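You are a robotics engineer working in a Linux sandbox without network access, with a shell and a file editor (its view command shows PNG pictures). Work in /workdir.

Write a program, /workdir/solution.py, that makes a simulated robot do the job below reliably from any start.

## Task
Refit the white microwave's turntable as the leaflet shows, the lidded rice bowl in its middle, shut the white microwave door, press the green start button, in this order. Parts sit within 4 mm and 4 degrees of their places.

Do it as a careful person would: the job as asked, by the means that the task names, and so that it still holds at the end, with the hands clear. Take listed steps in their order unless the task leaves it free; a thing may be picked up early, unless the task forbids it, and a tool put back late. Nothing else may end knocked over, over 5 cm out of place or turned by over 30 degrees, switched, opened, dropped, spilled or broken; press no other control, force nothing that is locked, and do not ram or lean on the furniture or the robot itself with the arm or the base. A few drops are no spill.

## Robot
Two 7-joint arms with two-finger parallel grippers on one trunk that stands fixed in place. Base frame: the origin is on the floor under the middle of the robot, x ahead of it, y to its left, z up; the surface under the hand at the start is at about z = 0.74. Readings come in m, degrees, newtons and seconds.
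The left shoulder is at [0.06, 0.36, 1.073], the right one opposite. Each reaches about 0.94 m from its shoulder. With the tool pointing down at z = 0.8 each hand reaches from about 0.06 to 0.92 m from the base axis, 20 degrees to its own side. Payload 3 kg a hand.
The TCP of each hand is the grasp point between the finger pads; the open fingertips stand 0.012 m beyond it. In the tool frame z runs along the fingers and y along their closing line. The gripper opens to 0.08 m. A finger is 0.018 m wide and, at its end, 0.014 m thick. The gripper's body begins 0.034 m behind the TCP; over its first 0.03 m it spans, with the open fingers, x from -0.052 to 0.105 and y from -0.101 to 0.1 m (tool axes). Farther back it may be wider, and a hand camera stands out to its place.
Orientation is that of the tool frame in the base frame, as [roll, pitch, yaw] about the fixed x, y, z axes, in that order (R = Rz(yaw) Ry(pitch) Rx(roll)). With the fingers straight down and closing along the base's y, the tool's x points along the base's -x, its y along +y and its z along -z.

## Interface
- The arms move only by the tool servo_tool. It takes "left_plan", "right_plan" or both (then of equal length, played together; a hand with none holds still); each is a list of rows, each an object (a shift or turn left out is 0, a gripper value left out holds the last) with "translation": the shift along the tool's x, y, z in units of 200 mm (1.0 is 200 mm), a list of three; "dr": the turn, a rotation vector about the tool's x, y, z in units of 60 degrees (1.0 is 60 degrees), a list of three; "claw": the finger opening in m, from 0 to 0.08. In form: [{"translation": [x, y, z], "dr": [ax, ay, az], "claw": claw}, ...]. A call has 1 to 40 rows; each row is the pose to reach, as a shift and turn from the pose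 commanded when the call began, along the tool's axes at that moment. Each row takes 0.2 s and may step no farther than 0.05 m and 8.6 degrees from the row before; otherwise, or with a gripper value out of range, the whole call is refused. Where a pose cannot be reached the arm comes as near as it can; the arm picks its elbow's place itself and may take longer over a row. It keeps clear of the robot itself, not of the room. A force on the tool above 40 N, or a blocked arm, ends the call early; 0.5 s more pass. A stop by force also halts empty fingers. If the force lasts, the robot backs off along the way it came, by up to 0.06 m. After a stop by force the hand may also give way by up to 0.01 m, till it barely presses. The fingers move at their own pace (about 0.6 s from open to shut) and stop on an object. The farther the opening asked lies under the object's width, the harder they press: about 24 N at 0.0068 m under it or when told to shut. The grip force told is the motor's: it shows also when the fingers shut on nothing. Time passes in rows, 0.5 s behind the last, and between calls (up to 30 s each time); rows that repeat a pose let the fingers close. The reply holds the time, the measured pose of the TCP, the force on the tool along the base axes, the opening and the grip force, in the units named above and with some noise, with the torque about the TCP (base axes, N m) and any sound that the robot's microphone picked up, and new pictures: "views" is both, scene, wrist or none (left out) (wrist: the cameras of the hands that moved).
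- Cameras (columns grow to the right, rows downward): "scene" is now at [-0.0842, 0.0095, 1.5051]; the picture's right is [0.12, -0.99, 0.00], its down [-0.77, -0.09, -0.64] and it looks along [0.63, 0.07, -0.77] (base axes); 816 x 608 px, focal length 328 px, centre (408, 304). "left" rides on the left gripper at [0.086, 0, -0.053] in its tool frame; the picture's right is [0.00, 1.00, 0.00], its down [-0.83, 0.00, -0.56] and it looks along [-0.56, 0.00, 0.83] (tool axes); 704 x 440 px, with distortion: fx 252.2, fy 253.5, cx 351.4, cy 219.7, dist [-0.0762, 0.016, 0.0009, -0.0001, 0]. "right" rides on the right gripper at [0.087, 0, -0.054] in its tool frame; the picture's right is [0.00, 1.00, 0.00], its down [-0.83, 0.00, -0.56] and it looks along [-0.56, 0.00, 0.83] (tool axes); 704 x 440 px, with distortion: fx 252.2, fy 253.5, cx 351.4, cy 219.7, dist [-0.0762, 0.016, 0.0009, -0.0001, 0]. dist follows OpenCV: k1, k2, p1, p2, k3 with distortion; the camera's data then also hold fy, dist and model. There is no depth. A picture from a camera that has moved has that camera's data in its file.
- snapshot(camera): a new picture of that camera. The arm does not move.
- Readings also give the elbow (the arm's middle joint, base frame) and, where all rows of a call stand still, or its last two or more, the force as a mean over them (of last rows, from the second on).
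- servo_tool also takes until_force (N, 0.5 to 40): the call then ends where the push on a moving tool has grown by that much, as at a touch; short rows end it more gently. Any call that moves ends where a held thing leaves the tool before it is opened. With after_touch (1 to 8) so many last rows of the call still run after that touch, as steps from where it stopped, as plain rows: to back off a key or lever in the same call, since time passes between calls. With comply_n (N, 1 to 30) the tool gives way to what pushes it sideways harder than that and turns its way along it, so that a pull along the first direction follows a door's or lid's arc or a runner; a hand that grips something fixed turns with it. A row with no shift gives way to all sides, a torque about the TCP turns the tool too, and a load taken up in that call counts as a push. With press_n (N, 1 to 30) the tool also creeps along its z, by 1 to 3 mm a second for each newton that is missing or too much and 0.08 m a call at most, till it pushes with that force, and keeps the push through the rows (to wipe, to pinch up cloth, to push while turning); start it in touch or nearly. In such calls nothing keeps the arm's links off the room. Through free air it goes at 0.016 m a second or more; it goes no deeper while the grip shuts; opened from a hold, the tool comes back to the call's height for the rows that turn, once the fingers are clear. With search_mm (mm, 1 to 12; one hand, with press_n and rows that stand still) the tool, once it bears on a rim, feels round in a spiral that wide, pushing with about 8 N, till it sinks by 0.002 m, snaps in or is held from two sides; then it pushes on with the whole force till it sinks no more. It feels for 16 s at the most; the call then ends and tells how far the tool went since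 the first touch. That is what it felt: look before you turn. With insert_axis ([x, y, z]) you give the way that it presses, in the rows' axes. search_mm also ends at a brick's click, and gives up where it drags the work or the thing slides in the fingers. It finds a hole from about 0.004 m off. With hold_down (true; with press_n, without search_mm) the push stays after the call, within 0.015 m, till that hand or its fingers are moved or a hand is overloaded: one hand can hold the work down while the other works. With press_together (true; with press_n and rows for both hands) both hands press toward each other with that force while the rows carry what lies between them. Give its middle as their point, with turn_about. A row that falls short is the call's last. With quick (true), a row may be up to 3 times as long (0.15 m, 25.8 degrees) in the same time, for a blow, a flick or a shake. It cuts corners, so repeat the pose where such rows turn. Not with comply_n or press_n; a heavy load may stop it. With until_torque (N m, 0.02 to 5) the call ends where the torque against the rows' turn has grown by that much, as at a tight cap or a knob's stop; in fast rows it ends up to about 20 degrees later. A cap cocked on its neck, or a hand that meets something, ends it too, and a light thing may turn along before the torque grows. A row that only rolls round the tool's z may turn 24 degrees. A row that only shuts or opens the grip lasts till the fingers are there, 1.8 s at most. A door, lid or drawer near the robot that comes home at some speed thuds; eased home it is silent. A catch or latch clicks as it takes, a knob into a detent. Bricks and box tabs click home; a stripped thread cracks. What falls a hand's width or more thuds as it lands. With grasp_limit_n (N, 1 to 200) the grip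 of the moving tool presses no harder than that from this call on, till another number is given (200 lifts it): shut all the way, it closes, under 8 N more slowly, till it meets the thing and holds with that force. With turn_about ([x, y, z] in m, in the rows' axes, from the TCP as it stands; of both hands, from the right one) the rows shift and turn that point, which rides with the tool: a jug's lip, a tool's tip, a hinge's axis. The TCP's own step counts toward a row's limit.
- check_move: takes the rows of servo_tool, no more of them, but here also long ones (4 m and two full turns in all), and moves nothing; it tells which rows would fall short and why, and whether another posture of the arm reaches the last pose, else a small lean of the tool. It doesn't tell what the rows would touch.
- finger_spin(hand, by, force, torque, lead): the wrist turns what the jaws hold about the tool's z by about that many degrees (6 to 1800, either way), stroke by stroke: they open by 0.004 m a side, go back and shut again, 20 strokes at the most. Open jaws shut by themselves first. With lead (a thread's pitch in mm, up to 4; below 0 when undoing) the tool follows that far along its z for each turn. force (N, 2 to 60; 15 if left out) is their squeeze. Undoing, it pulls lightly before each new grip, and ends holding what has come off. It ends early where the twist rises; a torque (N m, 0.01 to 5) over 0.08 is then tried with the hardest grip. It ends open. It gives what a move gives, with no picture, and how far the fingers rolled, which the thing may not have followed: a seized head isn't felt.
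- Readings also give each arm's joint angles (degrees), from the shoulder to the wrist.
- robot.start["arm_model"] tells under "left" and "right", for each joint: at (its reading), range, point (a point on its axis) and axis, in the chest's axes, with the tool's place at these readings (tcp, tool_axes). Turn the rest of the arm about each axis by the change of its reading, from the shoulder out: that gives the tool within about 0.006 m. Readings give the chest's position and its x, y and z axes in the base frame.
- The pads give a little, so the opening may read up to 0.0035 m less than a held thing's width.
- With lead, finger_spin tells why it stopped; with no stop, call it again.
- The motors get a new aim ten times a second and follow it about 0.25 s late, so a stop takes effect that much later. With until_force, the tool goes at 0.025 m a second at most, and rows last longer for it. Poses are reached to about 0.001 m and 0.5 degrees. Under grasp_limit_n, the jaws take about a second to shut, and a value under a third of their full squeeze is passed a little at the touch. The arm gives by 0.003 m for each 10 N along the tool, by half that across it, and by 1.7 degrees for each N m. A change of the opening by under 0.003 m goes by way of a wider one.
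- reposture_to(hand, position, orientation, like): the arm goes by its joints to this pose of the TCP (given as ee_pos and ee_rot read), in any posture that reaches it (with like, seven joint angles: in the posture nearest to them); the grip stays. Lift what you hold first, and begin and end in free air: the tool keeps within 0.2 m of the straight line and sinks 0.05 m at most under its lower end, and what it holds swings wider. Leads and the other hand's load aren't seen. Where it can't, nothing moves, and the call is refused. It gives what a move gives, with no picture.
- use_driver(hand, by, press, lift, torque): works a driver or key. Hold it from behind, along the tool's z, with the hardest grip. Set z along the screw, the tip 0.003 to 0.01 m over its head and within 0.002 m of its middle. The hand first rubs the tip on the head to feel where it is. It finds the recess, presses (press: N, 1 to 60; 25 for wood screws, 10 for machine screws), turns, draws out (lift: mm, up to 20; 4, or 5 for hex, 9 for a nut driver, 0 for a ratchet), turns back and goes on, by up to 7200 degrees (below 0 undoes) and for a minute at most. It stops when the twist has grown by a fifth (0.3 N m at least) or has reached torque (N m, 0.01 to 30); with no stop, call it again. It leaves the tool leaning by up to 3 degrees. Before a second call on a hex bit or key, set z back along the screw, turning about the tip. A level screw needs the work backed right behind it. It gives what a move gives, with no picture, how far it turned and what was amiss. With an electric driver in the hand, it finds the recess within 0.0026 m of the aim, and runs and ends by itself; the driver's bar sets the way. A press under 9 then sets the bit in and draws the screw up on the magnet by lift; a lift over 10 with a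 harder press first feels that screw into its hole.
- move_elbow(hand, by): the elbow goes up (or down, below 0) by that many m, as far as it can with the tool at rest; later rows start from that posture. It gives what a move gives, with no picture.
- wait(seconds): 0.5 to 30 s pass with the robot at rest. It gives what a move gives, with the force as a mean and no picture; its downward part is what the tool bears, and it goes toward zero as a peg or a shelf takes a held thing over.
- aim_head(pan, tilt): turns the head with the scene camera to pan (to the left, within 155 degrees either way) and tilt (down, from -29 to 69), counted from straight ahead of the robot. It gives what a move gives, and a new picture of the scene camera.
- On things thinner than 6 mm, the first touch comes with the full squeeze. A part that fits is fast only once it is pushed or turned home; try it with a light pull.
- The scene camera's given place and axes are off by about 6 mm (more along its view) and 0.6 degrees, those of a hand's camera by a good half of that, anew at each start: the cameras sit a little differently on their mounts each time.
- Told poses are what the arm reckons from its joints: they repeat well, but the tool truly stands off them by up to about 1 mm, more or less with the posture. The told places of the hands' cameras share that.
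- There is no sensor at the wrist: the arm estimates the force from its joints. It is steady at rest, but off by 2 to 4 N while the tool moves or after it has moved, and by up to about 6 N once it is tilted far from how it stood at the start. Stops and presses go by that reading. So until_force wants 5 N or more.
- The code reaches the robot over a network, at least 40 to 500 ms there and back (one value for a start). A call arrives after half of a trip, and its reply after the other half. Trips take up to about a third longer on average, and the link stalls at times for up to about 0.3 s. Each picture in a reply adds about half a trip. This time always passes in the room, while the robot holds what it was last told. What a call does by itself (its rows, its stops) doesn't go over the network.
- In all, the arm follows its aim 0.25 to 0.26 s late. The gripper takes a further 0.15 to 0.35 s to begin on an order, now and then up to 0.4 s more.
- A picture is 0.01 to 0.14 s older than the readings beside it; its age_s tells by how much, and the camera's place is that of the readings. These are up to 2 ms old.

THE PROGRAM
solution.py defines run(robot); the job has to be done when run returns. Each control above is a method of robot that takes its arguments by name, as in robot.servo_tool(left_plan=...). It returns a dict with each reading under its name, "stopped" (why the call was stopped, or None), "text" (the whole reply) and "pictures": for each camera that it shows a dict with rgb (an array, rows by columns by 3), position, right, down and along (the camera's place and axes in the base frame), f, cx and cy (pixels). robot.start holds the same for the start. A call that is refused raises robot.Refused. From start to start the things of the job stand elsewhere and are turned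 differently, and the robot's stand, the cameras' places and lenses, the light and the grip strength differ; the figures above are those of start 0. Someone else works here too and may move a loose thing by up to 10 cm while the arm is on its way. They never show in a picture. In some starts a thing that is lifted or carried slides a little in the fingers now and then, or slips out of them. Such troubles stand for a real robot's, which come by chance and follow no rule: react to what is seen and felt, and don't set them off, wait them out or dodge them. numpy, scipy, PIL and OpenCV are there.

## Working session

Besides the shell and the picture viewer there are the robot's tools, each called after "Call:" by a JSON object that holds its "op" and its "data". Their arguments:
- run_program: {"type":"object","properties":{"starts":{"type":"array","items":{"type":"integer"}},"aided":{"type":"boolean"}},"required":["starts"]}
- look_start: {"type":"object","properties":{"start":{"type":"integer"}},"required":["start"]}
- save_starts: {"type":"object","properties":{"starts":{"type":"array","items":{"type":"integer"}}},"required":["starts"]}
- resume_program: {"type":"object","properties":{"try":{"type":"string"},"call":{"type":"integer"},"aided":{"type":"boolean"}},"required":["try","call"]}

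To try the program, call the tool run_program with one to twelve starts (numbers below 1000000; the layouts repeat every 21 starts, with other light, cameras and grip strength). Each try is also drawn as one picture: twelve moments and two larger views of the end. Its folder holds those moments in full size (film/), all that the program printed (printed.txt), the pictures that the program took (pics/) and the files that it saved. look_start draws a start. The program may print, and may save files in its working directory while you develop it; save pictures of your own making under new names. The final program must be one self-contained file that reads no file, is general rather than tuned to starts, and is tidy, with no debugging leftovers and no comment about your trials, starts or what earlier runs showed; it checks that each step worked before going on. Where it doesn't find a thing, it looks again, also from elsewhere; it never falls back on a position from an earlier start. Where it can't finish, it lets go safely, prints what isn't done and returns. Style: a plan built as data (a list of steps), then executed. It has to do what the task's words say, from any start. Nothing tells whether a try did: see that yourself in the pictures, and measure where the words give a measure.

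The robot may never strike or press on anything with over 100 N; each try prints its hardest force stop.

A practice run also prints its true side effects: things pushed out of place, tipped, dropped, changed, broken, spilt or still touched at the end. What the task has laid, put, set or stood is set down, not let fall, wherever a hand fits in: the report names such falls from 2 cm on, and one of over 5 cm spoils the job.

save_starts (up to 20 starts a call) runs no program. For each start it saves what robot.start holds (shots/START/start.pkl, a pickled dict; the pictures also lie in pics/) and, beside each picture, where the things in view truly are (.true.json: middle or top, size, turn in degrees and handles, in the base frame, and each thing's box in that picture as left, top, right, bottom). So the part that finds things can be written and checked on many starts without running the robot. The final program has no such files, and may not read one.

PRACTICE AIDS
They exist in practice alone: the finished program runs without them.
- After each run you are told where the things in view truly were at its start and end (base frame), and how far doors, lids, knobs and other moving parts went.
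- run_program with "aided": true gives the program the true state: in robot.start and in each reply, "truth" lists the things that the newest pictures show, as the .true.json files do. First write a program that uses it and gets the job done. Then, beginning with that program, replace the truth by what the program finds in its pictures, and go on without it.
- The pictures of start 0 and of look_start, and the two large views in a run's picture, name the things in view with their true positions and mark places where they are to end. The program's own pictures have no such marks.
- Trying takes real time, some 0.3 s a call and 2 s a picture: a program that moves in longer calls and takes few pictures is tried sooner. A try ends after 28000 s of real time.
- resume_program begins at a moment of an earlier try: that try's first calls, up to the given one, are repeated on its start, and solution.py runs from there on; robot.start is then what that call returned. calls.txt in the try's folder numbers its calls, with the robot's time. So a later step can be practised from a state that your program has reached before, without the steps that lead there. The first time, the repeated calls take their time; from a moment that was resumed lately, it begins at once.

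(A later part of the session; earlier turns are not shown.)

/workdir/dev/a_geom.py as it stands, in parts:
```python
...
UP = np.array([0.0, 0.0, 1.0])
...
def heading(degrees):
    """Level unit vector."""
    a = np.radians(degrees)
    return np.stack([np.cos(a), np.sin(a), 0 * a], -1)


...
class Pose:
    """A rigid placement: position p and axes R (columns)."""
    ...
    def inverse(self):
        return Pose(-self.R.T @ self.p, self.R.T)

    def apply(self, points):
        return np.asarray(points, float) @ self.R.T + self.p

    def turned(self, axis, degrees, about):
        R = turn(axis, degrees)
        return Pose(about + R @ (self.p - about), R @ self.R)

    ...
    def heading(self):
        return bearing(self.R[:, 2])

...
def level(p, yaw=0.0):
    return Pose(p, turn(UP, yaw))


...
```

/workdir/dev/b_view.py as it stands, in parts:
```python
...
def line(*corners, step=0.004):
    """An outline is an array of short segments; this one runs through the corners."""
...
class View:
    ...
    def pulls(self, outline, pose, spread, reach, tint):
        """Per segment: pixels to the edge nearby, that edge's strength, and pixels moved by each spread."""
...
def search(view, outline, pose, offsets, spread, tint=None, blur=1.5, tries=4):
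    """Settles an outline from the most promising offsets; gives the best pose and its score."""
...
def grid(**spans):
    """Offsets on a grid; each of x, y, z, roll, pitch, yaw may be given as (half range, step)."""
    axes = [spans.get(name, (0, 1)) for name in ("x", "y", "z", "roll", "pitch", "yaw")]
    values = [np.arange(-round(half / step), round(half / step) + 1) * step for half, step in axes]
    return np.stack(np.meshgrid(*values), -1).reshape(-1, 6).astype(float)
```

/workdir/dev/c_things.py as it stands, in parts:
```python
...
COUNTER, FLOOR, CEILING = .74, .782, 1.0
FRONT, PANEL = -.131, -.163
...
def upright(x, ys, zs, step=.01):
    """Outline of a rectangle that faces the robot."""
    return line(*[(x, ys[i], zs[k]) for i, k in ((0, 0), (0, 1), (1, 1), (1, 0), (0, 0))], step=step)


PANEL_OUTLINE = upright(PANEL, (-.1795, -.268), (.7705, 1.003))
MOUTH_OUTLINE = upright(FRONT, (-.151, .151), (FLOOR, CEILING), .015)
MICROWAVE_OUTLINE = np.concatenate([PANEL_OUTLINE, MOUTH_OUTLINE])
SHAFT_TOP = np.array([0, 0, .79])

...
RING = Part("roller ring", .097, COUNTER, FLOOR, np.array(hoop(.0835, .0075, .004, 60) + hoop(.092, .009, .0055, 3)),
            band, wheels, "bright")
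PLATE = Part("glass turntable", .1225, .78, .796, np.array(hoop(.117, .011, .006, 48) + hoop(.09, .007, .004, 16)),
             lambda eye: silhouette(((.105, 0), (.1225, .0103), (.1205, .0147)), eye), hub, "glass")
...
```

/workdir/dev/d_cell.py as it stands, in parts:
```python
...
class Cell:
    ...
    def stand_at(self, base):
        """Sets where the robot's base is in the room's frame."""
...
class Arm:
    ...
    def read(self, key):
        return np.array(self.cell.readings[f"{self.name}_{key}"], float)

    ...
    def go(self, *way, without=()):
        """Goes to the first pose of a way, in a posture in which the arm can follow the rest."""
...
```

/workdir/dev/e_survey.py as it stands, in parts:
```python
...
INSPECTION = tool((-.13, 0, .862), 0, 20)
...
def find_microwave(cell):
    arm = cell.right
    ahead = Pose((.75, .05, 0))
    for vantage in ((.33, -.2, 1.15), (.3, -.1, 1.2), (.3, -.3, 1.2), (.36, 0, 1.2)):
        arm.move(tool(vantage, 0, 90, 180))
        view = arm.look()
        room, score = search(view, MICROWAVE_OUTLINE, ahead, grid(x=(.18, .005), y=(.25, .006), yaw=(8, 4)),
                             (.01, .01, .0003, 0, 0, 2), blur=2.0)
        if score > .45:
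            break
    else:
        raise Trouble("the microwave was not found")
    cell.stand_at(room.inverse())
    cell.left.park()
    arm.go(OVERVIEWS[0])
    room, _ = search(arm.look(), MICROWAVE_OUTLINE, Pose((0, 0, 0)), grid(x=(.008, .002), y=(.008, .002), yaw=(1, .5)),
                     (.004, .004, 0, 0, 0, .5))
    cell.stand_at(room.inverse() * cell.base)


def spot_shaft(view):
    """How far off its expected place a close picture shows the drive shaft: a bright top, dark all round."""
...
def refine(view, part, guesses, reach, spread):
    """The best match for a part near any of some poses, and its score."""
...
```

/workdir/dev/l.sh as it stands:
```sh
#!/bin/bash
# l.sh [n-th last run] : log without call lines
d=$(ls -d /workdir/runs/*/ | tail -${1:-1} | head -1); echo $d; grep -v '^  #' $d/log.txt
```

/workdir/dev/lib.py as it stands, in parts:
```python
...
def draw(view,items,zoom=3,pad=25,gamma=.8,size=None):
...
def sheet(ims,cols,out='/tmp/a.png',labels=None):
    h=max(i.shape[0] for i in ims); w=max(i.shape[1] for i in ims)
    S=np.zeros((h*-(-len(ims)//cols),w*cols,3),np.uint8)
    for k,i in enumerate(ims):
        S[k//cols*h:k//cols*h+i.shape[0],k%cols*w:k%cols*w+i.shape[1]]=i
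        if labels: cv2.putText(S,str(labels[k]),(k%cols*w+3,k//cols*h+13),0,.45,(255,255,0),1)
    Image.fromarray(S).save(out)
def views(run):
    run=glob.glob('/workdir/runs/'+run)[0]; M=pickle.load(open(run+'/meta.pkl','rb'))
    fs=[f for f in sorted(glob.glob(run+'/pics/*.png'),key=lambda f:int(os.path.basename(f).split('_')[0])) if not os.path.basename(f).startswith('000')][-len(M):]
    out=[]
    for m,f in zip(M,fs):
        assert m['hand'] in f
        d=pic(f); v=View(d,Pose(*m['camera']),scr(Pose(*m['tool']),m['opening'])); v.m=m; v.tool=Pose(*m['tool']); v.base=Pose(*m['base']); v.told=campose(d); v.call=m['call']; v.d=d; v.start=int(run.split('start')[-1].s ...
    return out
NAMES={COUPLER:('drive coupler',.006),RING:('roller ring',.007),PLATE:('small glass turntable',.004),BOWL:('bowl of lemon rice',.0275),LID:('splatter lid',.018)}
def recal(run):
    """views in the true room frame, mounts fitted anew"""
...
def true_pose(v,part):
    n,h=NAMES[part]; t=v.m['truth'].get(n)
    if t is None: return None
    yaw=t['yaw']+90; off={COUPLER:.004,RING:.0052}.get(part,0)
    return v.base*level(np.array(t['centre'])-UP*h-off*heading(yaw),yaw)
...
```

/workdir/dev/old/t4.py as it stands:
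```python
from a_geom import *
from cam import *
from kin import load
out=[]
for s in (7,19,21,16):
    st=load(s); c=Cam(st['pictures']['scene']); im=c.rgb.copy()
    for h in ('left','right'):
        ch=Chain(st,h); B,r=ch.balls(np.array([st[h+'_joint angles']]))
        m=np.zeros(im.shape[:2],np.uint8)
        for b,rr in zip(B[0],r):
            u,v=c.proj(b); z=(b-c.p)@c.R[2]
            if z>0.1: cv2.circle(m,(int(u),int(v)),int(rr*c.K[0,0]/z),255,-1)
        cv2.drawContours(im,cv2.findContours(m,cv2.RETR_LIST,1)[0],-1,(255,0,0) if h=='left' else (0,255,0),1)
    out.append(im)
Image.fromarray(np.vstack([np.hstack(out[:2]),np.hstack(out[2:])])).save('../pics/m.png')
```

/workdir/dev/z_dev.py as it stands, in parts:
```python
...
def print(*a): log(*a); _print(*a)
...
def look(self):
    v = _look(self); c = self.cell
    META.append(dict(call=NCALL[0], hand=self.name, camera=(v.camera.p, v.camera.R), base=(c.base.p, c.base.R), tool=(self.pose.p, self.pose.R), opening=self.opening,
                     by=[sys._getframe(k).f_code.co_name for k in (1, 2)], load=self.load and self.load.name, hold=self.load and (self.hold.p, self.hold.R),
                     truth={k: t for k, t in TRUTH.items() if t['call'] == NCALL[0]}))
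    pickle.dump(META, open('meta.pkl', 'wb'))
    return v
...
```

Call:
{"op": "run_program", "data": {"starts": [0,5,16,8,11,15,19], "aided": true}}

```text
start 0: the program ran to its end; ended at 35 s after 18 calls; force stops 0; side effects: none; picture: runs/033_start0/film.png
truly, at the start (base frame, m): roller ring middle [0.498, 0.214, 0.747], turned -86.0 degrees; small glass turntable middle [0.643, -0.276, 0.784], turned -85.0 degrees; bowl of lemon rice middle [0.442, 0.026, 0.767], turned -90.0 degrees; splatter lid middle [0.525, -0.112, 0.758], turned -85.0 degrees; drive coupler middle [0.513, 0.175, 0.746], turned -93.0 degrees; white microwave door middle [0.402, 0.315, 0.89], turned to 90.0 degrees (shut 0.0, open 90.0); green start button middle [0.566, -0.085, 0.812], slid to -0.0 (shut 0.0, open 0.003); white microwave time dial middle [0.559, -0.063, 0.89], turned to 0.0 degrees (shut 0.0, open 300.0); turntable leaflet middle [0.717, 0.105, 1.153], turned -90.0 degrees; red stop button middle [0.566, -0.041, 0.812], slid to -0.0 (shut 0.0, open 0.003); drying stand middle [0.643, -0.276, 0.76], turned -85.0 degrees
truly, at the end (base frame, m): roller ring middle [0.498, 0.214, 0.747], turned -86.0 degrees; small glass turntable middle [0.643, -0.276, 0.784], turned -85.0 degrees; bowl of lemon rice middle [0.442, 0.026, 0.767], turned -90.0 degrees; splatter lid middle [0.525, -0.112, 0.758], turned -85.0 degrees; drive coupler middle [0.513, 0.175, 0.746], turned -93.0 degrees; white microwave door middle [0.402, 0.315, 0.89], turned to 90.0 degrees (shut 0.0, open 90.0); green start button middle [0.566, -0.085, 0.812], slid to -0.0 (shut 0.0, open 0.003); turntable drive shaft middle [0.731, 0.16, 0.787], turned to 0.0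 degrees (shut 0.0, open 90.0); turntable leaflet middle [0.717, 0.105, 1.153], turned -90.0 degrees; drying stand middle [0.643, -0.276, 0.76], turned -85.0 degrees
truly, parts that move: white microwave door turns from 0 (shut) to 90 (open) degrees: 90 at the start, 90 to 90 on the way, 90 at the end; green start button slides from 0 (shut) to 3 (open) mm: -0 at the start, -0 to -0 on the way, -0 at the end; white microwave time dial turns from 0 (shut) to 300 (open) degrees: 0 at the start, 0 to 0 on the way, 0 at the end; red stop button slides from 0 (shut) to 3 (open) mm: -0 at the start, -0 to -0 on the way, -0 at the end; turntable drive shaft turns from 0 (shut) to 90 (open) degrees: 0 at the start, 0 to 0 on the way, 0 at the end

start 5: the program ran to its end; ended at 30 s after 18 calls; force stops 0; side effects: none; picture: runs/033_start5/film.png
truly, at the start (base frame, m): roller ring middle [0.574, 0.146, 0.747], turned 60.0 degrees; small glass turntable middle [0.637, -0.397, 0.784], turned -98.0 degrees; bowl of lemon rice middle [0.525, -0.058, 0.767], turned -83.0 degrees; splatter lid middle [0.558, -0.211, 0.758], turned -98.0 degrees; drive coupler middle [0.442, -0.212, 0.746], turned -107.0 degrees; white microwave door middle [0.452, 0.215, 0.89], turned to 90.0 degrees (shut 0.0, open 90.0); green start button middle [0.616, -0.185, 0.812], slid to -0.0 (shut 0.0, open 0.003); turntable leaflet middle [0.767, 0.005, 1.153], turned -90.0 degrees; white microwave time dial middle [0.609, -0.163, 0.89], turned to 0.0 degrees (shut 0.0, open 300.0); red stop button middle [0.616, -0.141, 0.812], slid to -0.0 (shut 0.0, open 0.003); drying stand middle [0.637, -0.397, 0.76], turned -98.0 degrees
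truly, at the end (base frame, m): roller ring middle [0.574, 0.146, 0.747], turned 60.0 degrees; small glass turntable middle [0.637, -0.397, 0.784], turned -98.0 degrees; bowl of lemon rice middle [0.525, -0.058, 0.767], turned -83.0 degrees; splatter lid middle [0.558, -0.211, 0.758], turned -98.0 degrees; white microwave door middle [0.452, 0.215, 0.89], turned to 90.0 degrees (shut 0.0, open 90.0); turntable drive shaft middle [0.781, 0.06, 0.787], turned to 0.0 degrees (shut 0.0, open 90.0); turntable leaflet middle [0.767, 0.005, 1.153], turned -90.0 degrees
truly, parts that move: white microwave door turns from 0 (shut) to 90 (open) degrees: 90 at the start, 90 to 90 on the way, 90 at the end; green start button slides from 0 (shut) to 3 (open) mm: -0 at the start, -0 to -0 on the way, -0 at the end; white microwave time dial turns from 0 (shut) to 300 (open) degrees: 0 at the start, 0 to 0 on the way, 0 at the end; red stop button slides from 0 (shut) to 3 (open) mm: -0 at the start, -0 to -0 on the way, -0 at the end; turntable drive shaft turns from 0 (shut) to 90 (open) degrees: 0 at the start, 0 to 0 on the way, 0 at the end

start 16: the program ran to its end; ended at 33 s after 18 calls; force stops 0; side effects: none; picture: runs/033_start16/film.png
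truly, at the start (base frame, m): roller ring middle [0.539, 0.079, 0.747], turned -76.0 degrees; small glass turntable middle [0.672, -0.444, 0.784], turned -95.0 degrees; bowl of lemon rice middle [0.492, -0.124, 0.767], turned -90.0 degrees; splatter lid middle [0.583, -0.262, 0.758], turned -95.0 degrees; drive coupler middle [0.562, 0.094, 0.746], turned -54.0 degrees; white microwave door middle [0.452, 0.165, 0.89], turned to 90.0 degrees (shut 0.0, open 90.0); green start button middle [0.616, -0.235, 0.812], slid to -0.0 (shut 0.0, open 0.003); white microwave time dial middle [0.609, -0.213, 0.89], turned to 0.0 degrees (shut 0.0, open 300.0); turntable leaflet middle [0.785, -0.054, 1.153], turned -92.0 degrees; red stop button middle [0.616, -0.191, 0.812], slid to -0.0 (shut 0.0, open 0.003); drying stand middle [0.672, -0.444, 0.76], turned -95.0 degrees
truly, at the end (base frame, m): roller ring middle [0.539, 0.079, 0.747], turned -76.0 degrees; small glass turntable middle [0.672, -0.444, 0.784], turned -95.0 degrees; bowl of lemon rice middle [0.492, -0.124, 0.767], turned -90.0 degrees; splatter lid middle [0.583, -0.262, 0.758], turned -95.0 degrees; drive coupler middle [0.562, 0.094, 0.746], turned -54.0 degrees; white microwave door middle [0.452, 0.165, 0.89], turned to 90.0 degrees (shut 0.0, open 90.0); green start button middle [0.616, -0.235, 0.812], slid to -0.0 (shut 0.0, open 0.003); turntable drive shaft middle [0.781, 0.01, 0.787], turned to 0.0 degrees (shut 0.0, open 90.0); red stop button middle [0.616, -0.191, 0.812], slid to -0.0 (shut 0.0, open 0.003); white microwave time dial middle [0.609, -0.213, 0.89], turned to 0.0 degrees (shut 0.0, open 300.0); turntable leaflet middle [0.785, -0.054, 1.153], turned -92.0 degrees
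truly, parts that move: white microwave door turns from 0 (shut) to 90 (open) degrees: 90 at the start, 90 to 90 on the way, 90 at the end; green start button slides from 0 (shut) to 3 (open) mm: -0 at the start, -0 to -0 on the way, -0 at the end; white microwave time dial turns from 0 (shut) to 300 (open) degrees: 0 at the start, 0 to 0 on the way, 0 at the end; red stop button slides from 0 (shut) to 3 (open) mm: -0 at the start, -0 to -0 on the way, -0 at the end; turntable drive shaft turns from 0 (shut) to 90 (open) degrees: 0 at the start, 0 to 0 on the way, 0 at the end

start 8: the program ran to its end; ended at 32 s after 16 calls; force stops 0; side effects: none; picture: runs/033_start8/film.png
truly, at the start (base frame, m): roller ring middle [0.523, 0.13, 0.747], turned -67.0 degrees; small glass turntable middle [0.6, -0.4, 0.784], turned -94.0 degrees; bowl of lemon rice middle [0.431, -0.073, 0.767], turned -94.0 degrees; splatter lid middle [0.508, -0.22, 0.758], turned -94.0 degrees; drive coupler middle [0.57, -0.086, 0.746], turned -143.0 degrees; white microwave door middle [0.402, 0.215, 0.89], turned to 90.0 degrees (shut 0.0, open 90.0); green start button middle [0.566, -0.185, 0.812], slid to -0.0 (shut 0.0, open 0.003); white microwave time dial middle [0.559, -0.163, 0.89], turned to 0.0 degrees (shut 0.0, open 300.0); turntable leaflet middle [0.742, -0.008, 1.153], turned -90.0 degrees; red stop button middle [0.566, -0.141, 0.812], slid to -0.0 (shut 0.0, open 0.003); drying stand middle [0.6, -0.4, 0.76], turned -94.0 degrees
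truly, at the end (base frame, m): roller ring middle [0.523, 0.13, 0.747], turned -67.0 degrees; small glass turntable middle [0.6, -0.4, 0.784], turned -94.0 degrees; bowl of lemon rice middle [0.431, -0.073, 0.767], turned -94.0 degrees; white microwave door middle [0.402, 0.215, 0.89], turned to 90.0 degrees (shut 0.0, open 90.0); turntable drive shaft middle [0.731, 0.06, 0.787], turned to 0.0 degrees (shut 0.0, open 90.0); red stop button middle [0.566, -0.141, 0.812], slid to -0.0 (shut 0.0, open 0.003); white microwave time dial middle [0.559, -0.163, 0.89], turned to 0.0 degrees (shut 0.0, open 300.0); turntable leaflet middle [0.742, -0.008, 1.153], turned -90.0 degrees
truly, parts that move: white microwave door turns from 0 (shut) to 90 (open) degrees: 90 at the start, 90 to 90 on the way, 90 at the end; green start button slides from 0 (shut) to 3 (open) mm: -0 at the start, -0 to -0 on the way, -0 at the end; white microwave time dial turns from 0 (shut) to 300 (open) degrees: 0 at the start, 0 to 0 on the way, 0 at the end; red stop button slides from 0 (shut) to 3 (open) mm: -0 at the start, -0 to -0 on the way, -0 at the end; turntable drive shaft turns from 0 (shut) to 90 (open) degrees: 0 at the start, 0 to 0 on the way, 0 at the end

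start 11: the program ran to its end; ended at 38 s after 21 calls; force stops 0; side effects: none; picture: runs/033_start11/film.png
truly, at the start (base frame, m): roller ring middle [0.526, 0.022, 0.747], turned -92.0 degrees; small glass turntable middle [0.674, -0.477, 0.784], turned -84.0 degrees; bowl of lemon rice middle [0.492, -0.174, 0.767], turned -90.0 degrees; splatter lid middle [0.552, -0.315, 0.758], turned -84.0 degrees; drive coupler middle [0.598, -0.125, 0.746], turned -71.0 degrees; white microwave door middle [0.452, 0.115, 0.89], turned to 90.0 degrees (shut 0.0, open 90.0); green start button middle [0.616, -0.285, 0.812], slid to -0.0 (shut 0.0, open 0.003); white microwave time dial middle [0.609, -0.263, 0.89], turned to 0.0 degrees (shut 0.0, open 300.0); turntable leaflet middle [0.784, -0.106, 1.153], turned -92.0 degrees; red stop button middle [0.616, -0.241, 0.812], slid to -0.0 (shut 0.0, open 0.003); drying stand middle [0.674, -0.477, 0.76], turned -84.0 degrees
truly, at the end (base frame, m): roller ring middle [0.526, 0.022, 0.747], turned -92.0 degrees; small glass turntable middle [0.674, -0.477, 0.784], turned -84.0 degrees; bowl of lemon rice middle [0.492, -0.174, 0.767], turned -90.0 degrees; splatter lid middle [0.552, -0.315, 0.758], turned -84.0 degrees; drive coupler middle [0.598, -0.125, 0.746], turned -71.0 degrees; white microwave door middle [0.452, 0.115, 0.89], turned to 90.0 degrees (shut 0.0, open 90.0); green start button middle [0.616, -0.285, 0.812], slid to -0.0 (shut 0.0, open 0.003); turntable drive shaft middle [0.781, -0.04, 0.787], turned to 0.0 degrees (shut 0.0, open 90.0); turntable leaflet middle [0.784, -0.106, 1.153], turned -92.0 degrees; drying stand middle [0.674, -0.477, 0.76], turned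 -84.0 degrees
truly, parts that move: white microwave door turns from 0 (shut) to 90 (open) degrees: 90 at the start, 90 to 90 on the way, 90 at the end; green start button slides from 0 (shut) to 3 (open) mm: -0 at the start, -0 to -0 on the way, -0 at the end; white microwave time dial turns from 0 (shut) to 300 (open) degrees: 0 at the start, 0 to 0 on the way, 0 at the end; red stop button slides from 0 (shut) to 3 (open) mm: -0 at the start, -0 to -0 on the way, -0 at the end; turntable drive shaft turns from 0 (shut) to 90 (open) degrees: 0 at the start, 0 to 0 on the way, 0 at the end
solution.py:1230: RuntimeWarning: invalid value encountered in arcsin
  log('  #%d %s %s t%.0f' % (NCALL[0], h[0], control[:4], rep['t']), P.p, 'h%.0f d%.0f' % (np.degrees(np.arctan2(z[1], z[0])), np.degrees(np.arcsin(-z[2]))),

start 15: the program ran to its end; ended at 30 s after 15 calls; force stops 0; side effects: none; picture: runs/033_start15/film.png
truly, at the start (base frame, m): roller ring middle [0.434, 0.135, 0.747], turned -90.0 degrees; small glass turntable middle [0.645, -0.331, 0.784], turned -76.0 degrees; bowl of lemon rice middle [0.407, -0.028, 0.767], turned -94.0 degrees; splatter lid middle [0.502, -0.188, 0.758], turned -76.0 degrees; drive coupler middle [0.456, 0.109, 0.746], turned -64.0 degrees; white microwave door middle [0.352, 0.265, 0.89], turned to 90.0 degrees (shut 0.0, open 90.0); green start button middle [0.516, -0.135, 0.812], slid to -0.0 (shut 0.0, open 0.003); white microwave time dial middle [0.509, -0.113, 0.89], turned to 0.0 degrees (shut 0.0, open 300.0); red stop button middle [0.516, -0.091, 0.812], slid to -0.0 (shut 0.0, open 0.003); turntable leaflet middle [0.672, 0.049, 1.153], turned -89.0 degrees; turntable drive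 shaft middle [0.681, 0.11, 0.787], turned to 0.0 degrees (shut 0.0, open 90.0); drying stand middle [0.645, -0.331, 0.76], turned -76.0 degrees
truly, at the end (base frame, m): roller ring middle [0.434, 0.135, 0.747], turned -90.0 degrees; small glass turntable middle [0.645, -0.331, 0.784], turned -76.0 degrees; bowl of lemon rice middle [0.407, -0.028, 0.767], turned -94.0 degrees; splatter lid middle [0.502, -0.188, 0.758], turned -76.0 degrees; drive coupler middle [0.456, 0.109, 0.746], turned -64.0 degrees; white microwave door middle [0.352, 0.265, 0.89], turned to 90.0 degrees (shut 0.0, open 90.0); green start button middle [0.516, -0.135, 0.812], slid to -0.0 (shut 0.0, open 0.003); turntable drive shaft middle [0.681, 0.11, 0.787], turned to 0.0 degrees (shut 0.0, open 90.0); red stop button middle [0.516, -0.091, 0.812], slid to -0.0 (shut 0.0, open 0.003); white microwave time dial middle [0.509, -0.113, 0.89], turned to 0.0 degrees (shut 0.0, open 300.0); turntable leaflet middle [0.672, 0.049, 1.153], turned -89.0 degrees
truly, parts that move: white microwave door turns from 0 (shut) to 90 (open) degrees: 90 at the start, 90 to 90 on the way, 90 at the end; green start button slides from 0 (shut) to 3 (open) mm: -0 at the start, -0 to -0 on the way, -0 at the end; white microwave time dial turns from 0 (shut) to 300 (open) degrees: 0 at the start, 0 to 0 on the way, 0 at the end; red stop button slides from 0 (shut) to 3 (open) mm: -0 at the start, -0 to -0 on the way, -0 at the end; turntable drive shaft turns from 0 (shut) to 90 (open) degrees: 0 at the start, 0 to 0 on the way, 0 at the end

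start 19: the program ran to its end; ended at 31 s after 15 calls; force stops 0; side effects: none; picture: runs/033_start19/film.png
truly, at the start (base frame, m): roller ring middle [0.551, 0.171, 0.747], turned -87.0 degrees; small glass turntable middle [0.679, -0.338, 0.784], turned -91.0 degrees; bowl of lemon rice middle [0.492, -0.024, 0.767], turned -90.0 degrees; splatter lid middle [0.579, -0.162, 0.758], turned -91.0 degrees; drive coupler middle [0.591, 0.014, 0.746], turned -57.0 degrees; white microwave door middle [0.452, 0.265, 0.89], turned to 90.0 degrees (shut 0.0, open 90.0); green start button middle [0.616, -0.135, 0.812], slid to -0.0 (shut 0.0, open 0.003); white microwave time dial middle [0.609, -0.113, 0.89], turned to 0.0 degrees (shut 0.0, open 300.0); turntable leaflet middle [0.769, 0.045, 1.153], turned -90.0 degrees; drying stand middle [0.679, -0.338, 0.76], turned -91.0 degrees; red stop button middle [0.616, -0.091, 0.812], slid to -0.0 (shut 0.0, open 0.003)
truly, at the end (base frame, m): roller ring middle [0.551, 0.171, 0.747], turned -87.0 degrees; small glass turntable middle [0.679, -0.338, 0.784], turned -91.0 degrees; bowl of lemon rice middle [0.492, -0.024, 0.767], turned -90.0 degrees; white microwave door middle [0.452, 0.265, 0.89], turned to 90.0 degrees (shut 0.0, open 90.0); turntable drive shaft middle [0.781, 0.11, 0.787], turned to 0.0 degrees (shut 0.0, open 90.0); white microwave time dial middle [0.609, -0.113, 0.89], turned to 0.0 degrees (shut 0.0, open 300.0); turntable leaflet middle [0.769, 0.045, 1.153], turned -90.0 degrees
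truly, parts that move: white microwave door turns from 0 (shut) to 90 (open) degrees: 90 at the start, 90 to 90 on the way, 90 at the end; green start button slides from 0 (shut) to 3 (open) mm: -0 at the start, -0 to -0 on the way, -0 at the end; white microwave time dial turns from 0 (shut) to 300 (open) degrees: 0 at the start, 0 to 0 on the way, 0 at the end; red stop button slides from 0 (shut) to 3 (open) mm: -0 at the start, -0 to -0 on the way, -0 at the end; turntable drive shaft turns from 0 (shut) to 90 (open) degrees: 0 at the start, 0 to 0 on the way, 0 at the end
```

```bash
cd /workdir/dev; for k in 7 6 5 4 3 2 1; do ./l.sh $k | sed 's/ true \[.*yaw.*//; s/  */ /g' | grep -v STATE; done
```

```text
/workdir/runs/033_start0/
frame (array([-1.9, 1.6, -0.1]), np.float64(0.37))
survey drive coupler [-0.2238 0.0142 0.74 ] -2 0.71 ERR [ 0.2 -1.2 0.1] 1
survey roller ring [-0.2404 0.0532 0.74 ] 4 0.76 ERR [ 0.1 -0.5 0.1] -1
survey glass turntable [-0.0853 -0.4371 0.78 ] 7 0.59 ERR [ 1.8 -2.2 0.1] 1
survey rice bowl [-0.2904 -0.1352 0.74 ] 0 0.8 ERR [-0.3 -0.9 0.6] -0
survey lid [-0.2068 -0.2734 0.74 ] 0 0.75 ERR [-0.7 -1.6 0.1] -5
shaft [-3. 0.8 0. ] true (array([-1.9, 1.6, -0.1]), np.float64(0.37))
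shaft [-3.2 1. 0. ]
/workdir/runs/033_start11/
frame (array([-3. , 1.6, -0.1]), np.float64(0.32))
survey drive coupler [-0.1883 -0.085 0.74 ] 20 0.65 ERR [1. 0.7 0.1] 1
survey roller ring [-0.2619 0.0633 0.74 ] -1 0.58 ERR [1.7 0.9 0.1] 0
survey glass turntable [-0.1061 -0.4373 0.78 ] 8 0.47 ERR [ 1.5 -1.3 0.1] 2
survey rice bowl [-0.291 -0.1339 0.74 ] 0 0.78 ERR [0.3 0.1 0.6] -0
survey lid [-0.2302 -0.2752 0.74 ] 0 0.76 ERR [ 0.3 -0.5 0.1] -6
shaft [-4.2 1.2 0. ] true (array([-3. , 1.6, -0.1]), np.float64(0.32))
shaft [-4.2 1.2 0. ]
/workdir/runs/033_start15/
frame (array([-4.1, 1.5, 0.1]), np.float64(0.48))
survey drive coupler [-0.2305 -0.0012 0.74 ] 26 0.71 ERR [ 2.2 1.9 -0.1] -0
survey roller ring [-0.2537 0.0261 0.74 ] 0 0.72 ERR [ 2.9 1.7 -0.1] -0
survey glass turntable [-0.0341 -0.4403 0.78 ] 14 0.5 ERR [ 2.4 -0.6 -0.1] -0
survey rice bowl [-0.2758 -0.1381 0.74 ] 0 0.8 ERR [1.1 0.7 0.4] 4
survey lid [-0.1807 -0.2987 0.74 ] 0 0.73 ERR [-0. -0.8 -0.1] -14
shaft [-4. 1.2 0. ] true (array([-4.1, 1.5, 0.1]), np.float64(0.48))
shaft [-4.4 1.6 0. ]
/workdir/runs/033_start16/
frame (array([-5.1, 0. , 0.1]), np.float64(0.26))
survey drive coupler [-0.2254 0.084 0.74 ] 37 0.76 ERR [ 2.2 3.3 -0.1] 1
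survey roller ring [-0.2488 0.0694 0.74 ] 14 0.66 ERR [ 3.6 2.7 -0.1] -0
survey glass turntable [-0.1074 -0.4553 0.78 ] -7 0.51 ERR [ 4.6 -0.9 -0.1] -2
survey rice bowl [-0.2911 -0.1339 0.74 ] 0 0.78 ERR [2.3 1.3 0.4] -0
survey lid [-0.1993 -0.2725 0.74 ] 0 0.75 ERR [ 2.5 0.4 -0.1] 5
shaft [-5. 1.2 0. ] true (array([-5.1, 0. , 0.1]), np.float64(0.26))
shaft [-5.6 1. 0. ]
/workdir/runs/033_start19/
frame (array([-3.7, 1.6, 0.1]), np.float64(0.63))
survey drive coupler [-0.1943 -0.097 0.74 ] 34 0.74 ERR [ 1.6 1.7 -0.1] 1
survey roller ring [-0.237 0.0614 0.74 ] 3 0.68 ERR [ 2.5 1.7 -0.1] -1
survey glass turntable [-0.0992 -0.4475 0.78 ] 2 0.59 ERR [ 1.5 0.1 -0.1] 3
survey rice bowl [-0.2902 -0.1342 0.74 ] 0 0.81 ERR [1. 1.4 0.4] -1
survey lid [-0.2027 -0.2719 0.74 ] 0 0.78 ERR [-0.1 0.8 -0.1] 0
shaft [-4. 2.2 0. ] true (array([-3.7, 1.6, 0.1]), np.float64(0.63))
shaft [-4.4 2.2 0. ]
/workdir/runs/033_start5/
frame (array([-1.3, 0.4, -0. ]), np.float64(0.25))
survey drive coupler [-0.3434 -0.272 0.74 ] -17 0.47 ERR [-0.4 -0. 0. ] -0
survey roller ring [-0.2057 0.0834 0.74 ] 30 0.62 ERR [-1.6 0.5 0. ] 0
survey glass turntable [-0.1428 -0.4587 0.78 ] -4 0.62 ERR [ 0.5 -1.4 0. ] 4
survey rice bowl [-0.2579 -0.1183 0.74 ] 0 0.78 ERR [-1.2 0.4 0.5] -7
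survey lid [-0.2238 -0.2724 0.74 ] 0 0.78 ERR [-0.7 -0.8 0. ] 8
shaft [-2.8 0.2 0. ] true (array([-1.3, 0.4, -0. ]), np.float64(0.25))
shaft [-2.2 0.4 0. ]
/workdir/runs/033_start8/
frame (array([-2.4, 0.4, 0.2]), np.float64(0.41))
survey drive coupler [-0.1639 -0.1425 0.74 ] -53 0.71 ERR [ 0.8 1.1 -0.2] -1
survey roller ring [-0.215 0.07 0.74 ] 23 0.6 ERR [ 0.6 3.2 -0.2] -0
survey glass turntable [-0.1304 -0.4603 0.78 ] -2 0.46 ERR [-0.4 0.3 -0.2] 2
survey rice bowl [-0.3014 -0.1323 0.74 ] 0 0.78 ERR [0. 2.5 0.3] 4
survey lid [-0.2247 -0.2799 0.74 ] 0 0.76 ERR [-1.4 1.3 -0.2] 4
shaft [-3.6 2. 0. ] true (array([-2.4, 0.4, 0.2]), np.float64(0.41))
shaft [-3.8 1.8 0. ]
```

```bash
cd /workdir/dev; cat > /tmp/c1.py <<'EOF'
import sys; sys.path.insert(0,'/workdir/dev')
from lib import *
E={'pl':line((PANEL,-.1795,.7705),(PANEL,-.1795,1.003),step=.01),'pr':line((PANEL,-.268,.7705),(PANEL,-.268,1.003),step=.01),'pt':line((PANEL,-.1795,1.003),(PANEL,-.268,1.003),step=.01),'pb':line((PANEL,-.1795,.7705),(PANEL,-.268,.7705),step=.01),
'ml':line((FRONT,.151,FLOOR),(FRONT,.151,1.),step=.01),'mr':line((FRONT,-.151,FLOOR),(FRONT,-.151,1.),step=.01),'mt':line((FRONT,.151,1.),(FRONT,-.151,1.),step=.01),'mb':line((FRONT,.151,FLOOR),(FRONT,-.151,FLOOR),step=.01)}
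ims=[]
for s in (0,5,16,8,11,15,19):
    V=recal('033_start%d'%s)
    for k in (2,3):
        v=V[k]; row=[]
        for n,o in E.items():
            g,st,J=v.pulls(o,Pose((0,0,0)),np.array([.001,.001,.001,0,0,0]),3,None)
            ax=1 if n[1] in 'lr' else 2
            row.append('%s %+.1f(%+.1fpx,%.1f)'%(n,np.median(g/J[:,ax]),np.median(g),st.mean()))
        print(s,k,' '.join(row))
    if s in(0,15): ims.append(draw(V[3],[(MICROWAVE_OUTLINE,Pose((0,0,0)))],zoom=2))
sheet(ims,1)
EOF
python3 /tmp/c1.py
```

```text
0 2 pl +1.5(+0.7px,0.9) pr +1.4(+0.7px,1.0) pt +3.6(+2.3px,0.8) pb +5.6(+1.6px,1.0) ml -1.8(-0.6px,1.0) mr +2.8(+1.2px,0.7) mt +2.2(+1.4px,0.8) mb +2.8(+0.8px,1.0)
0 3 pl -0.2(-0.2px,0.9) pr -0.6(-0.5px,0.9) pt -0.0(-0.0px,0.0) pb +2.7(+0.8px,1.0) ml -5.3(-2.0px,0.5) mr -0.4(-0.4px,0.8) mt -0.0(-0.0px,0.0) mb +2.6(+1.0px,1.0)
5 2 pl +0.6(+0.3px,1.0) pr +1.3(+0.7px,1.0) pt +2.9(+1.8px,1.0) pb -4.6(-1.3px,1.0) ml -2.2(-0.8px,1.0) mr -0.1(-0.1px,1.0) mt +2.2(+1.3px,0.7) mb +3.8(+1.2px,1.0)
5 3 pl +0.3(+0.3px,1.0) pr +0.1(+0.0px,1.0) pt -0.0(-0.0px,0.0) pb +1.5(+0.4px,1.0) ml -4.8(-1.7px,0.6) mr +0.1(+0.1px,0.8) mt -0.0(-0.0px,0.0) mb +1.9(+0.6px,1.0)
16 2 pl -0.2(-0.1px,1.0) pr -0.1(-0.1px,1.0) pt +0.3(+0.2px,1.0) pb -0.3(-0.1px,1.0) ml -1.7(-0.6px,1.0) mr -1.0(-0.5px,1.0) mt -1.6(-1.0px,0.7) mb -3.1(-1.0px,1.0)
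16 3 pl +0.8(+0.8px,0.8) pr +1.2(+1.2px,0.8) pt -0.0(-0.0px,0.0) pb -1.1(-0.3px,1.0) ml -2.6(-1.2px,0.5) mr +0.3(+0.3px,0.7) mt -0.0(-0.0px,0.0) mb -6.9(-2.6px,1.0)
8 2 pl -2.0(-1.2px,1.0) pr -0.9(-0.5px,1.0) pt +2.2(+1.4px,1.0) pb -5.8(-1.6px,1.0) ml -6.6(-2.4px,1.0) mr -3.4(-1.8px,1.0) mt +1.2(+0.7px,0.6) mb +3.0(+0.9px,1.0)
8 3 pl +0.6(+0.7px,0.9) pr +0.7(+0.6px,0.9) pt -0.0(-0.0px,0.0) pb +2.5(+0.7px,1.0) ml -4.1(-1.5px,0.5) mr +0.3(+0.3px,0.8) mt -0.0(-0.0px,0.0) mb +2.4(+0.9px,1.0)
11 2 pl -1.2(-0.7px,1.0) pr -0.4(-0.2px,1.0) pt +1.6(+1.0px,1.0) pb +3.7(+1.1px,1.0) ml -3.2(-1.3px,1.0) mr -1.4(-0.7px,1.0) mt -0.2(-0.1px,0.7) mb -0.1(-0.0px,1.0)
11 3 pl -0.3(-0.4px,0.9) pr -0.1(-0.1px,0.9) pt -0.0(-0.0px,0.0) pb +5.1(+1.5px,1.0) ml -0.0(-0.0px,0.5) mr -0.7(-0.6px,0.7) mt -0.0(-0.0px,0.0) mb +4.4(+1.6px,1.0)
15 2 pl -1.1(-0.6px,1.0) pr -0.6(-0.4px,1.0) pt +1.5(+1.0px,1.0) pb +2.7(+0.7px,1.0) ml -6.6(-2.1px,1.0) mr -2.0(-1.0px,0.8) mt +0.6(+0.4px,0.8) mb +1.2(+0.3px,1.0)
15 3 pl +0.1(+0.2px,0.9) pr +0.6(+0.5px,0.9) pt -0.0(-0.0px,0.0) pb +6.0(+1.7px,1.0) ml -0.0(-0.0px,0.5) mr -0.2(-0.2px,0.7) mt -0.0(-0.0px,0.0) mb +5.9(+2.2px,1.0)
19 2 pl -2.0(-1.0px,1.0) pr -1.5(-0.8px,1.0) pt +1.9(+1.2px,1.0) pb +3.8(+1.1px,1.0) ml -7.3(-2.4px,1.0) mr -3.8(-1.8px,1.0) mt +0.2(+0.1px,0.6) mb +1.8(+0.5px,1.0)
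19 3 pl +0.3(+0.3px,0.9) pr +0.0(+0.0px,0.9) pt -0.0(-0.0px,0.0) pb +4.3(+1.2px,1.0) ml -0.0(-0.0px,0.5) mr -0.0(-0.0px,0.8) mt -0.0(-0.0px,0.0) mb +6.2(+2.2px,1.0)
```

```bash
cd /workdir/dev; python3 - <<'EOF'
import re
s=open('c_things.py').read()
s=s.replace("(.7705, 1.003))","(.7735, 1.005))").replace("upright(FRONT, (-.151, .151), (FLOOR, CEILING), .015)","upright(FRONT, (-.151, .147), (.785, CEILING), .015)")
open('c_things.py','w').write(s)
s=open('e_survey.py').read()
s=s.replace("""    cell.stand_at(room.inverse() * cell.base)
""","""    cell.stand_at(room.inverse() * cell.base)
    arm.go(INSPECTION)
    cell.stand_at(cell.base + -spot_shaft(arm.look()))
""")
open('e_survey.py','w').write(s)
EOF
cat > /tmp/c2.py <<'EOF'
import sys; sys.path.insert(0,'/workdir/dev')
from lib import *
for s in (0,5,16,8,11,15,19):
    V=recal('033_start%d'%s)
    R=[search(V[2],MICROWAVE_OUTLINE,Pose((.002,.001,0)),grid(x=(.03, .005), y=(.03, .006), yaw=(8, 4)),(.01, .01, .0003, 0, 0, 2), blur=2.0)]
    R.append(search(V[3], MICROWAVE_OUTLINE, level((*R[0][0].p[:2],0),R[0][0].yaw), grid(x=(.008, .002), y=(.008, .002), yaw=(1, .5)),(.004, .004, 0, 0, 0, .5)))
    print(s,*['%s %.2f %.2f'%((P.p*1e3).round(1),P.yaw,sc) for P,sc in R],spot_shaft(V[5])*1e3)
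EOF
python3 /tmp/c2.py
```

```text
0 [1.4 3.5 0.2] 0.23 0.74 [ 0.6 -0.9  0. ] -0.18 0.61 [-1.  -0.8  0. ]
5 [2.3 2.9 0.1] 0.47 0.86 [-0.   0.2  0. ] -0.05 0.65 [-1.6 -0.2  0. ]
16 [-3.6 -0.6 -0.1] 0.03 0.84 [3.1 0.2 0. ] -0.23 0.59 [0.  1.2 0. ]
8 [ 3.4 -1.3 -0.1] 0.31 0.81 [0.8 0.4 0. ] -0.15 0.60 [-1.4  1.8  0. ]
11 [-1.6 -0.3 -0.1] 0.51 0.79 [ 1.6 -1.1  0. ] -0.17 0.59 [-1.  -0.6  0. ]
15 [ 0.9 -2.2 -0.1] -0.30 0.81 [ 2.6 -0.8  0. ] -0.23 0.60 [ 0.  -0.4  0. ]
19 [ 1.4 -3.4 -0.1] -0.23 0.83 [ 2.4 -1.1  0. ] -0.48 0.63 [-0.4  0.6  0. ]
```

```bash
cd /workdir/dev; sed -i 's/SHAFT_TOP = np.array(\[0, 0, .79\])/SHAFT_TOP = np.array([0, 0, .789])/' c_things.py; cat t4.py; cat > /tmp/c3.py <<'EOF'
import sys; sys.path.insert(0,'/workdir/dev')
from lib import *
for run in ('030*','032*'):
  for v in views(run)[3:]:
    t=v.m['truth'][NAMES[PLATE][0]]; c=v.base.apply(t['centre']); T=v.tool; h=T.heading
    tilt=np.degrees(np.arcsin((T.p[2]-.803)/.205))
    g=level(T.p+heading(h)*.1035-UP*.007,t['yaw']+90).turned(heading(h+90),tilt-.8,T.p)
    P,sc=refine(v,PLATE,[g.turned(heading(h+90),d,T.p) for d in (-1,0,1)],.004,(.002,.002,.002,2,2,3))
    R=true_pose(v,RING); Q,s2=refine(v,RING,[level((0,0,FLOOR),-10)],.006,(.003,.003,0,0,0,2))
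    print(v.call,c.round(3),t['tilt'],'err',((P.apply((0,0,.004))-c)*1e3).round(1),'z %.4f far %.4f'%(P.p[2],P.apply(P.R.T@(.095*heading(0)))[2]-.095*P.R[0,2]),np.degrees(P.R[:2,2]).round(1),'%.2f'%sc,'| ring',((Q.p-R.p)[:2]*1e3).round(1),round(Q.yaw),'%.2f'%s2)
EOF
python3 /tmp/c3.py
```

```text
from lib import *
import time
V=[v for r in sys.argv[1].split(',') for v in views(r+'*') if v.m['opening']<.02 and 'small glass turntable' in v.m['truth']]
if len(sys.argv)>2: PLATE.body=lambda eye: silhouette(eval(sys.argv[2]),eye)
ims=[]
for v in V:
    t=v.m['truth']['small glass turntable']; c=v.base.apply(t['centre']); T=v.tool; h=T.heading; d=np.degrees(np.arcsin(-T.R[2,2])); t0=time.time()
    P=T*tool((-.108,0,.003),0,d-8,90).inverse()
    P,s=refine(v,PLATE,[P.turned(T.R[:,0],a,T.p).turned(T.R[:,2],b,T.p) for a,b in product(range(-14,15,2),range(-6,7,2))],.01,(.003,.003,.002,2,2,0))
    print(v.call,'dip %.0f'%d,'tilt',t['tilt'],'%.1f'%P.tilt,'err',((P.apply((0,0,.004))-c)*1e3).round(1),'%.2f'%s,'%.1fs'%(time.time()-t0))
    im=draw(v,[(PLATE.outline(v,P),P)],zoom=1.6,pad=30); ims.append(np.rot90(im,-1))
sheet(ims[-10:],2)
138 [-0.011  0.002  0.82 ] 11 err [6.1 4.1 0.5] z 0.8165 far 0.8003 [ 9.8 -2.3] 0.46 | ring [3.3 0.5] -10 0.47
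140 [-0.012  0.002  0.816] 9 err [1.6 0.8 0.6] z 0.8127 far 0.7984 [ 8.6 -1.1] 0.70 | ring [ 3.8 -0.1] -11 0.32
142 [-0.014  0.004  0.811] 7 err [1.5 0.8 0.2] z 0.8072 far 0.7952 [ 7.2 -1.1] 0.66 | ring [ 3.3 -0.2] -11 0.30
144 [-0.013  0.003  0.807] 5 err [1.3 1.1 1.1] z 0.8041 far 0.7960 [ 4.9 -0.4] 0.67 | ring [ 3.9 -0.4] -11 0.31
146 [-0.013  0.003  0.806] 3 err [0.7 0.8 1.3] z 0.8033 far 0.7987 [2.8 0.2] 0.71 | ring [ 4.5 -1.2] -11 0.31
148 [-0.013  0.003  0.806] 1 err [0.7 1.  0.7] z 0.8027 far 0.8015 [0.7 0.3] 0.74 | ring [ 3.6 -0.7] -11 0.35
150 [-0.011  0.003  0.806] 1 err [0.7 1.1 0.7] z 0.8027 far 0.8016 [0.6 0.3] 0.72 | ring [ 3.7 -0.8] -11 0.35
152 [-0.007  0.004  0.806] 1 err [0.6 0.4 0.7] z 0.8027 far 0.8018 [0.5 0.2] 0.71 | ring [ 4.1 -1.1] -11 0.37
154 [-0.002  0.001  0.803] 2 err [0.3 1.3 0.5] z 0.7995 far 0.7966 [ 1.7 -0. ] 0.70 | ring [ 3.5 -1. ] -11 0.36
156 [-0.002  0.001  0.803] 2 err [0.6 1.4 0.5] z 0.7995 far 0.7966 [1.8 0.1] 0.70 | ring [ 3.9 -0.9] -11 0.38
158 [0.002 0.003 0.803] 2 err [0.1 1.4 0.9] z 0.7999 far 0.7967 [ 1.9 -0.2] 0.72 | ring [ 2.8 -1.2] -11 0.37
160 [0.001 0.002 0.804] 3 err [1.1 1.2 1. ] z 0.8010 far 0.7967 [ 2.6 -0.2] 0.68 | ring [2.9 0. ] -11 0.34
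162 [0.001 0.003 0.805] 3 err [0.7 0.3 0.5] z 0.8015 far 0.7966 [ 2.9 -0.1] 0.67 | ring [2.7 0.1] -11 0.37
164 [0.001 0.003 0.806] 4 err [0.4 0.9 0.8] z 0.8028 far 0.7967 [ 3.7 -0.6] 0.70 | ring [ 2.9 -0.4] -11 0.36
166 [0.002 0.002 0.806] 4 err [0.3 0.5 0.8] z 0.8028 far 0.7965 [ 3.8 -0.4] 0.70 | ring [ 2.8 -0.6] -11 0.35
168 [0.001 0.002 0.807] 5 err [0.8 0.9 1.1] z 0.8041 far 0.7966 [ 4.6 -0.5] 0.69 | ring [ 2.6 -0.4] -11 0.33
170 [0.002 0.002 0.809] 6 err [0.3 0.8 1. ] z 0.8060 far 0.7968 [ 5.6 -0.7] 0.69 | ring [ 2.8 -0.1] -10 0.34
166 [0.    0.003 0.806] 4 err [0.2 0.6 1.2] z 0.8032 far 0.7966 [ 4.  -0.4] 0.68 | ring [ 3.2 -0.1] -11 0.36
168 [0.    0.003 0.806] 4 err [0.2 0.6 1.2] z 0.8032 far 0.7966 [ 4.  -0.4] 0.69 | ring [2.8 0.1] -11 0.34
170 [0.    0.003 0.806] 4 err [0.3 0.5 1.2] z 0.8032 far 0.7966 [ 4.  -0.4] 0.70 | ring [ 2.9 -0.1] -11 0.34
172 [0.    0.002 0.809] 6 err [1.1 0.7 0.5] z 0.8055 far 0.7965 [ 5.4 -0.7] 0.70 | ring [ 2.1 -0.1] -11 0.35
174 [0.    0.002 0.811] 7 err [0.6 0.6 0.3] z 0.8073 far 0.7964 [ 6.6 -0.7] 0.72 | ring [2.6 0.4] -11 0.30
176 [0.    0.002 0.812] 8 err [1.  0.5 1.2] z 0.8093 far 0.7965 [ 7.7 -0.9] 0.70 | ring [ 2.2 -0.1] -11 0.30
178 [0.001 0.002 0.814] 9 err [0.8 0.5 0.5] z 0.8106 far 0.7963 [ 8.6 -1. ] 0.71 | ring [ 2.5 -0. ] -11 0.32
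180 [0.001 0.001 0.816] 10 err [1.4 1.2 0.5] z 0.8125 far 0.7964 [ 9.8 -1.5] 0.70 | ring [2.2 0.1] -11 0.31
```

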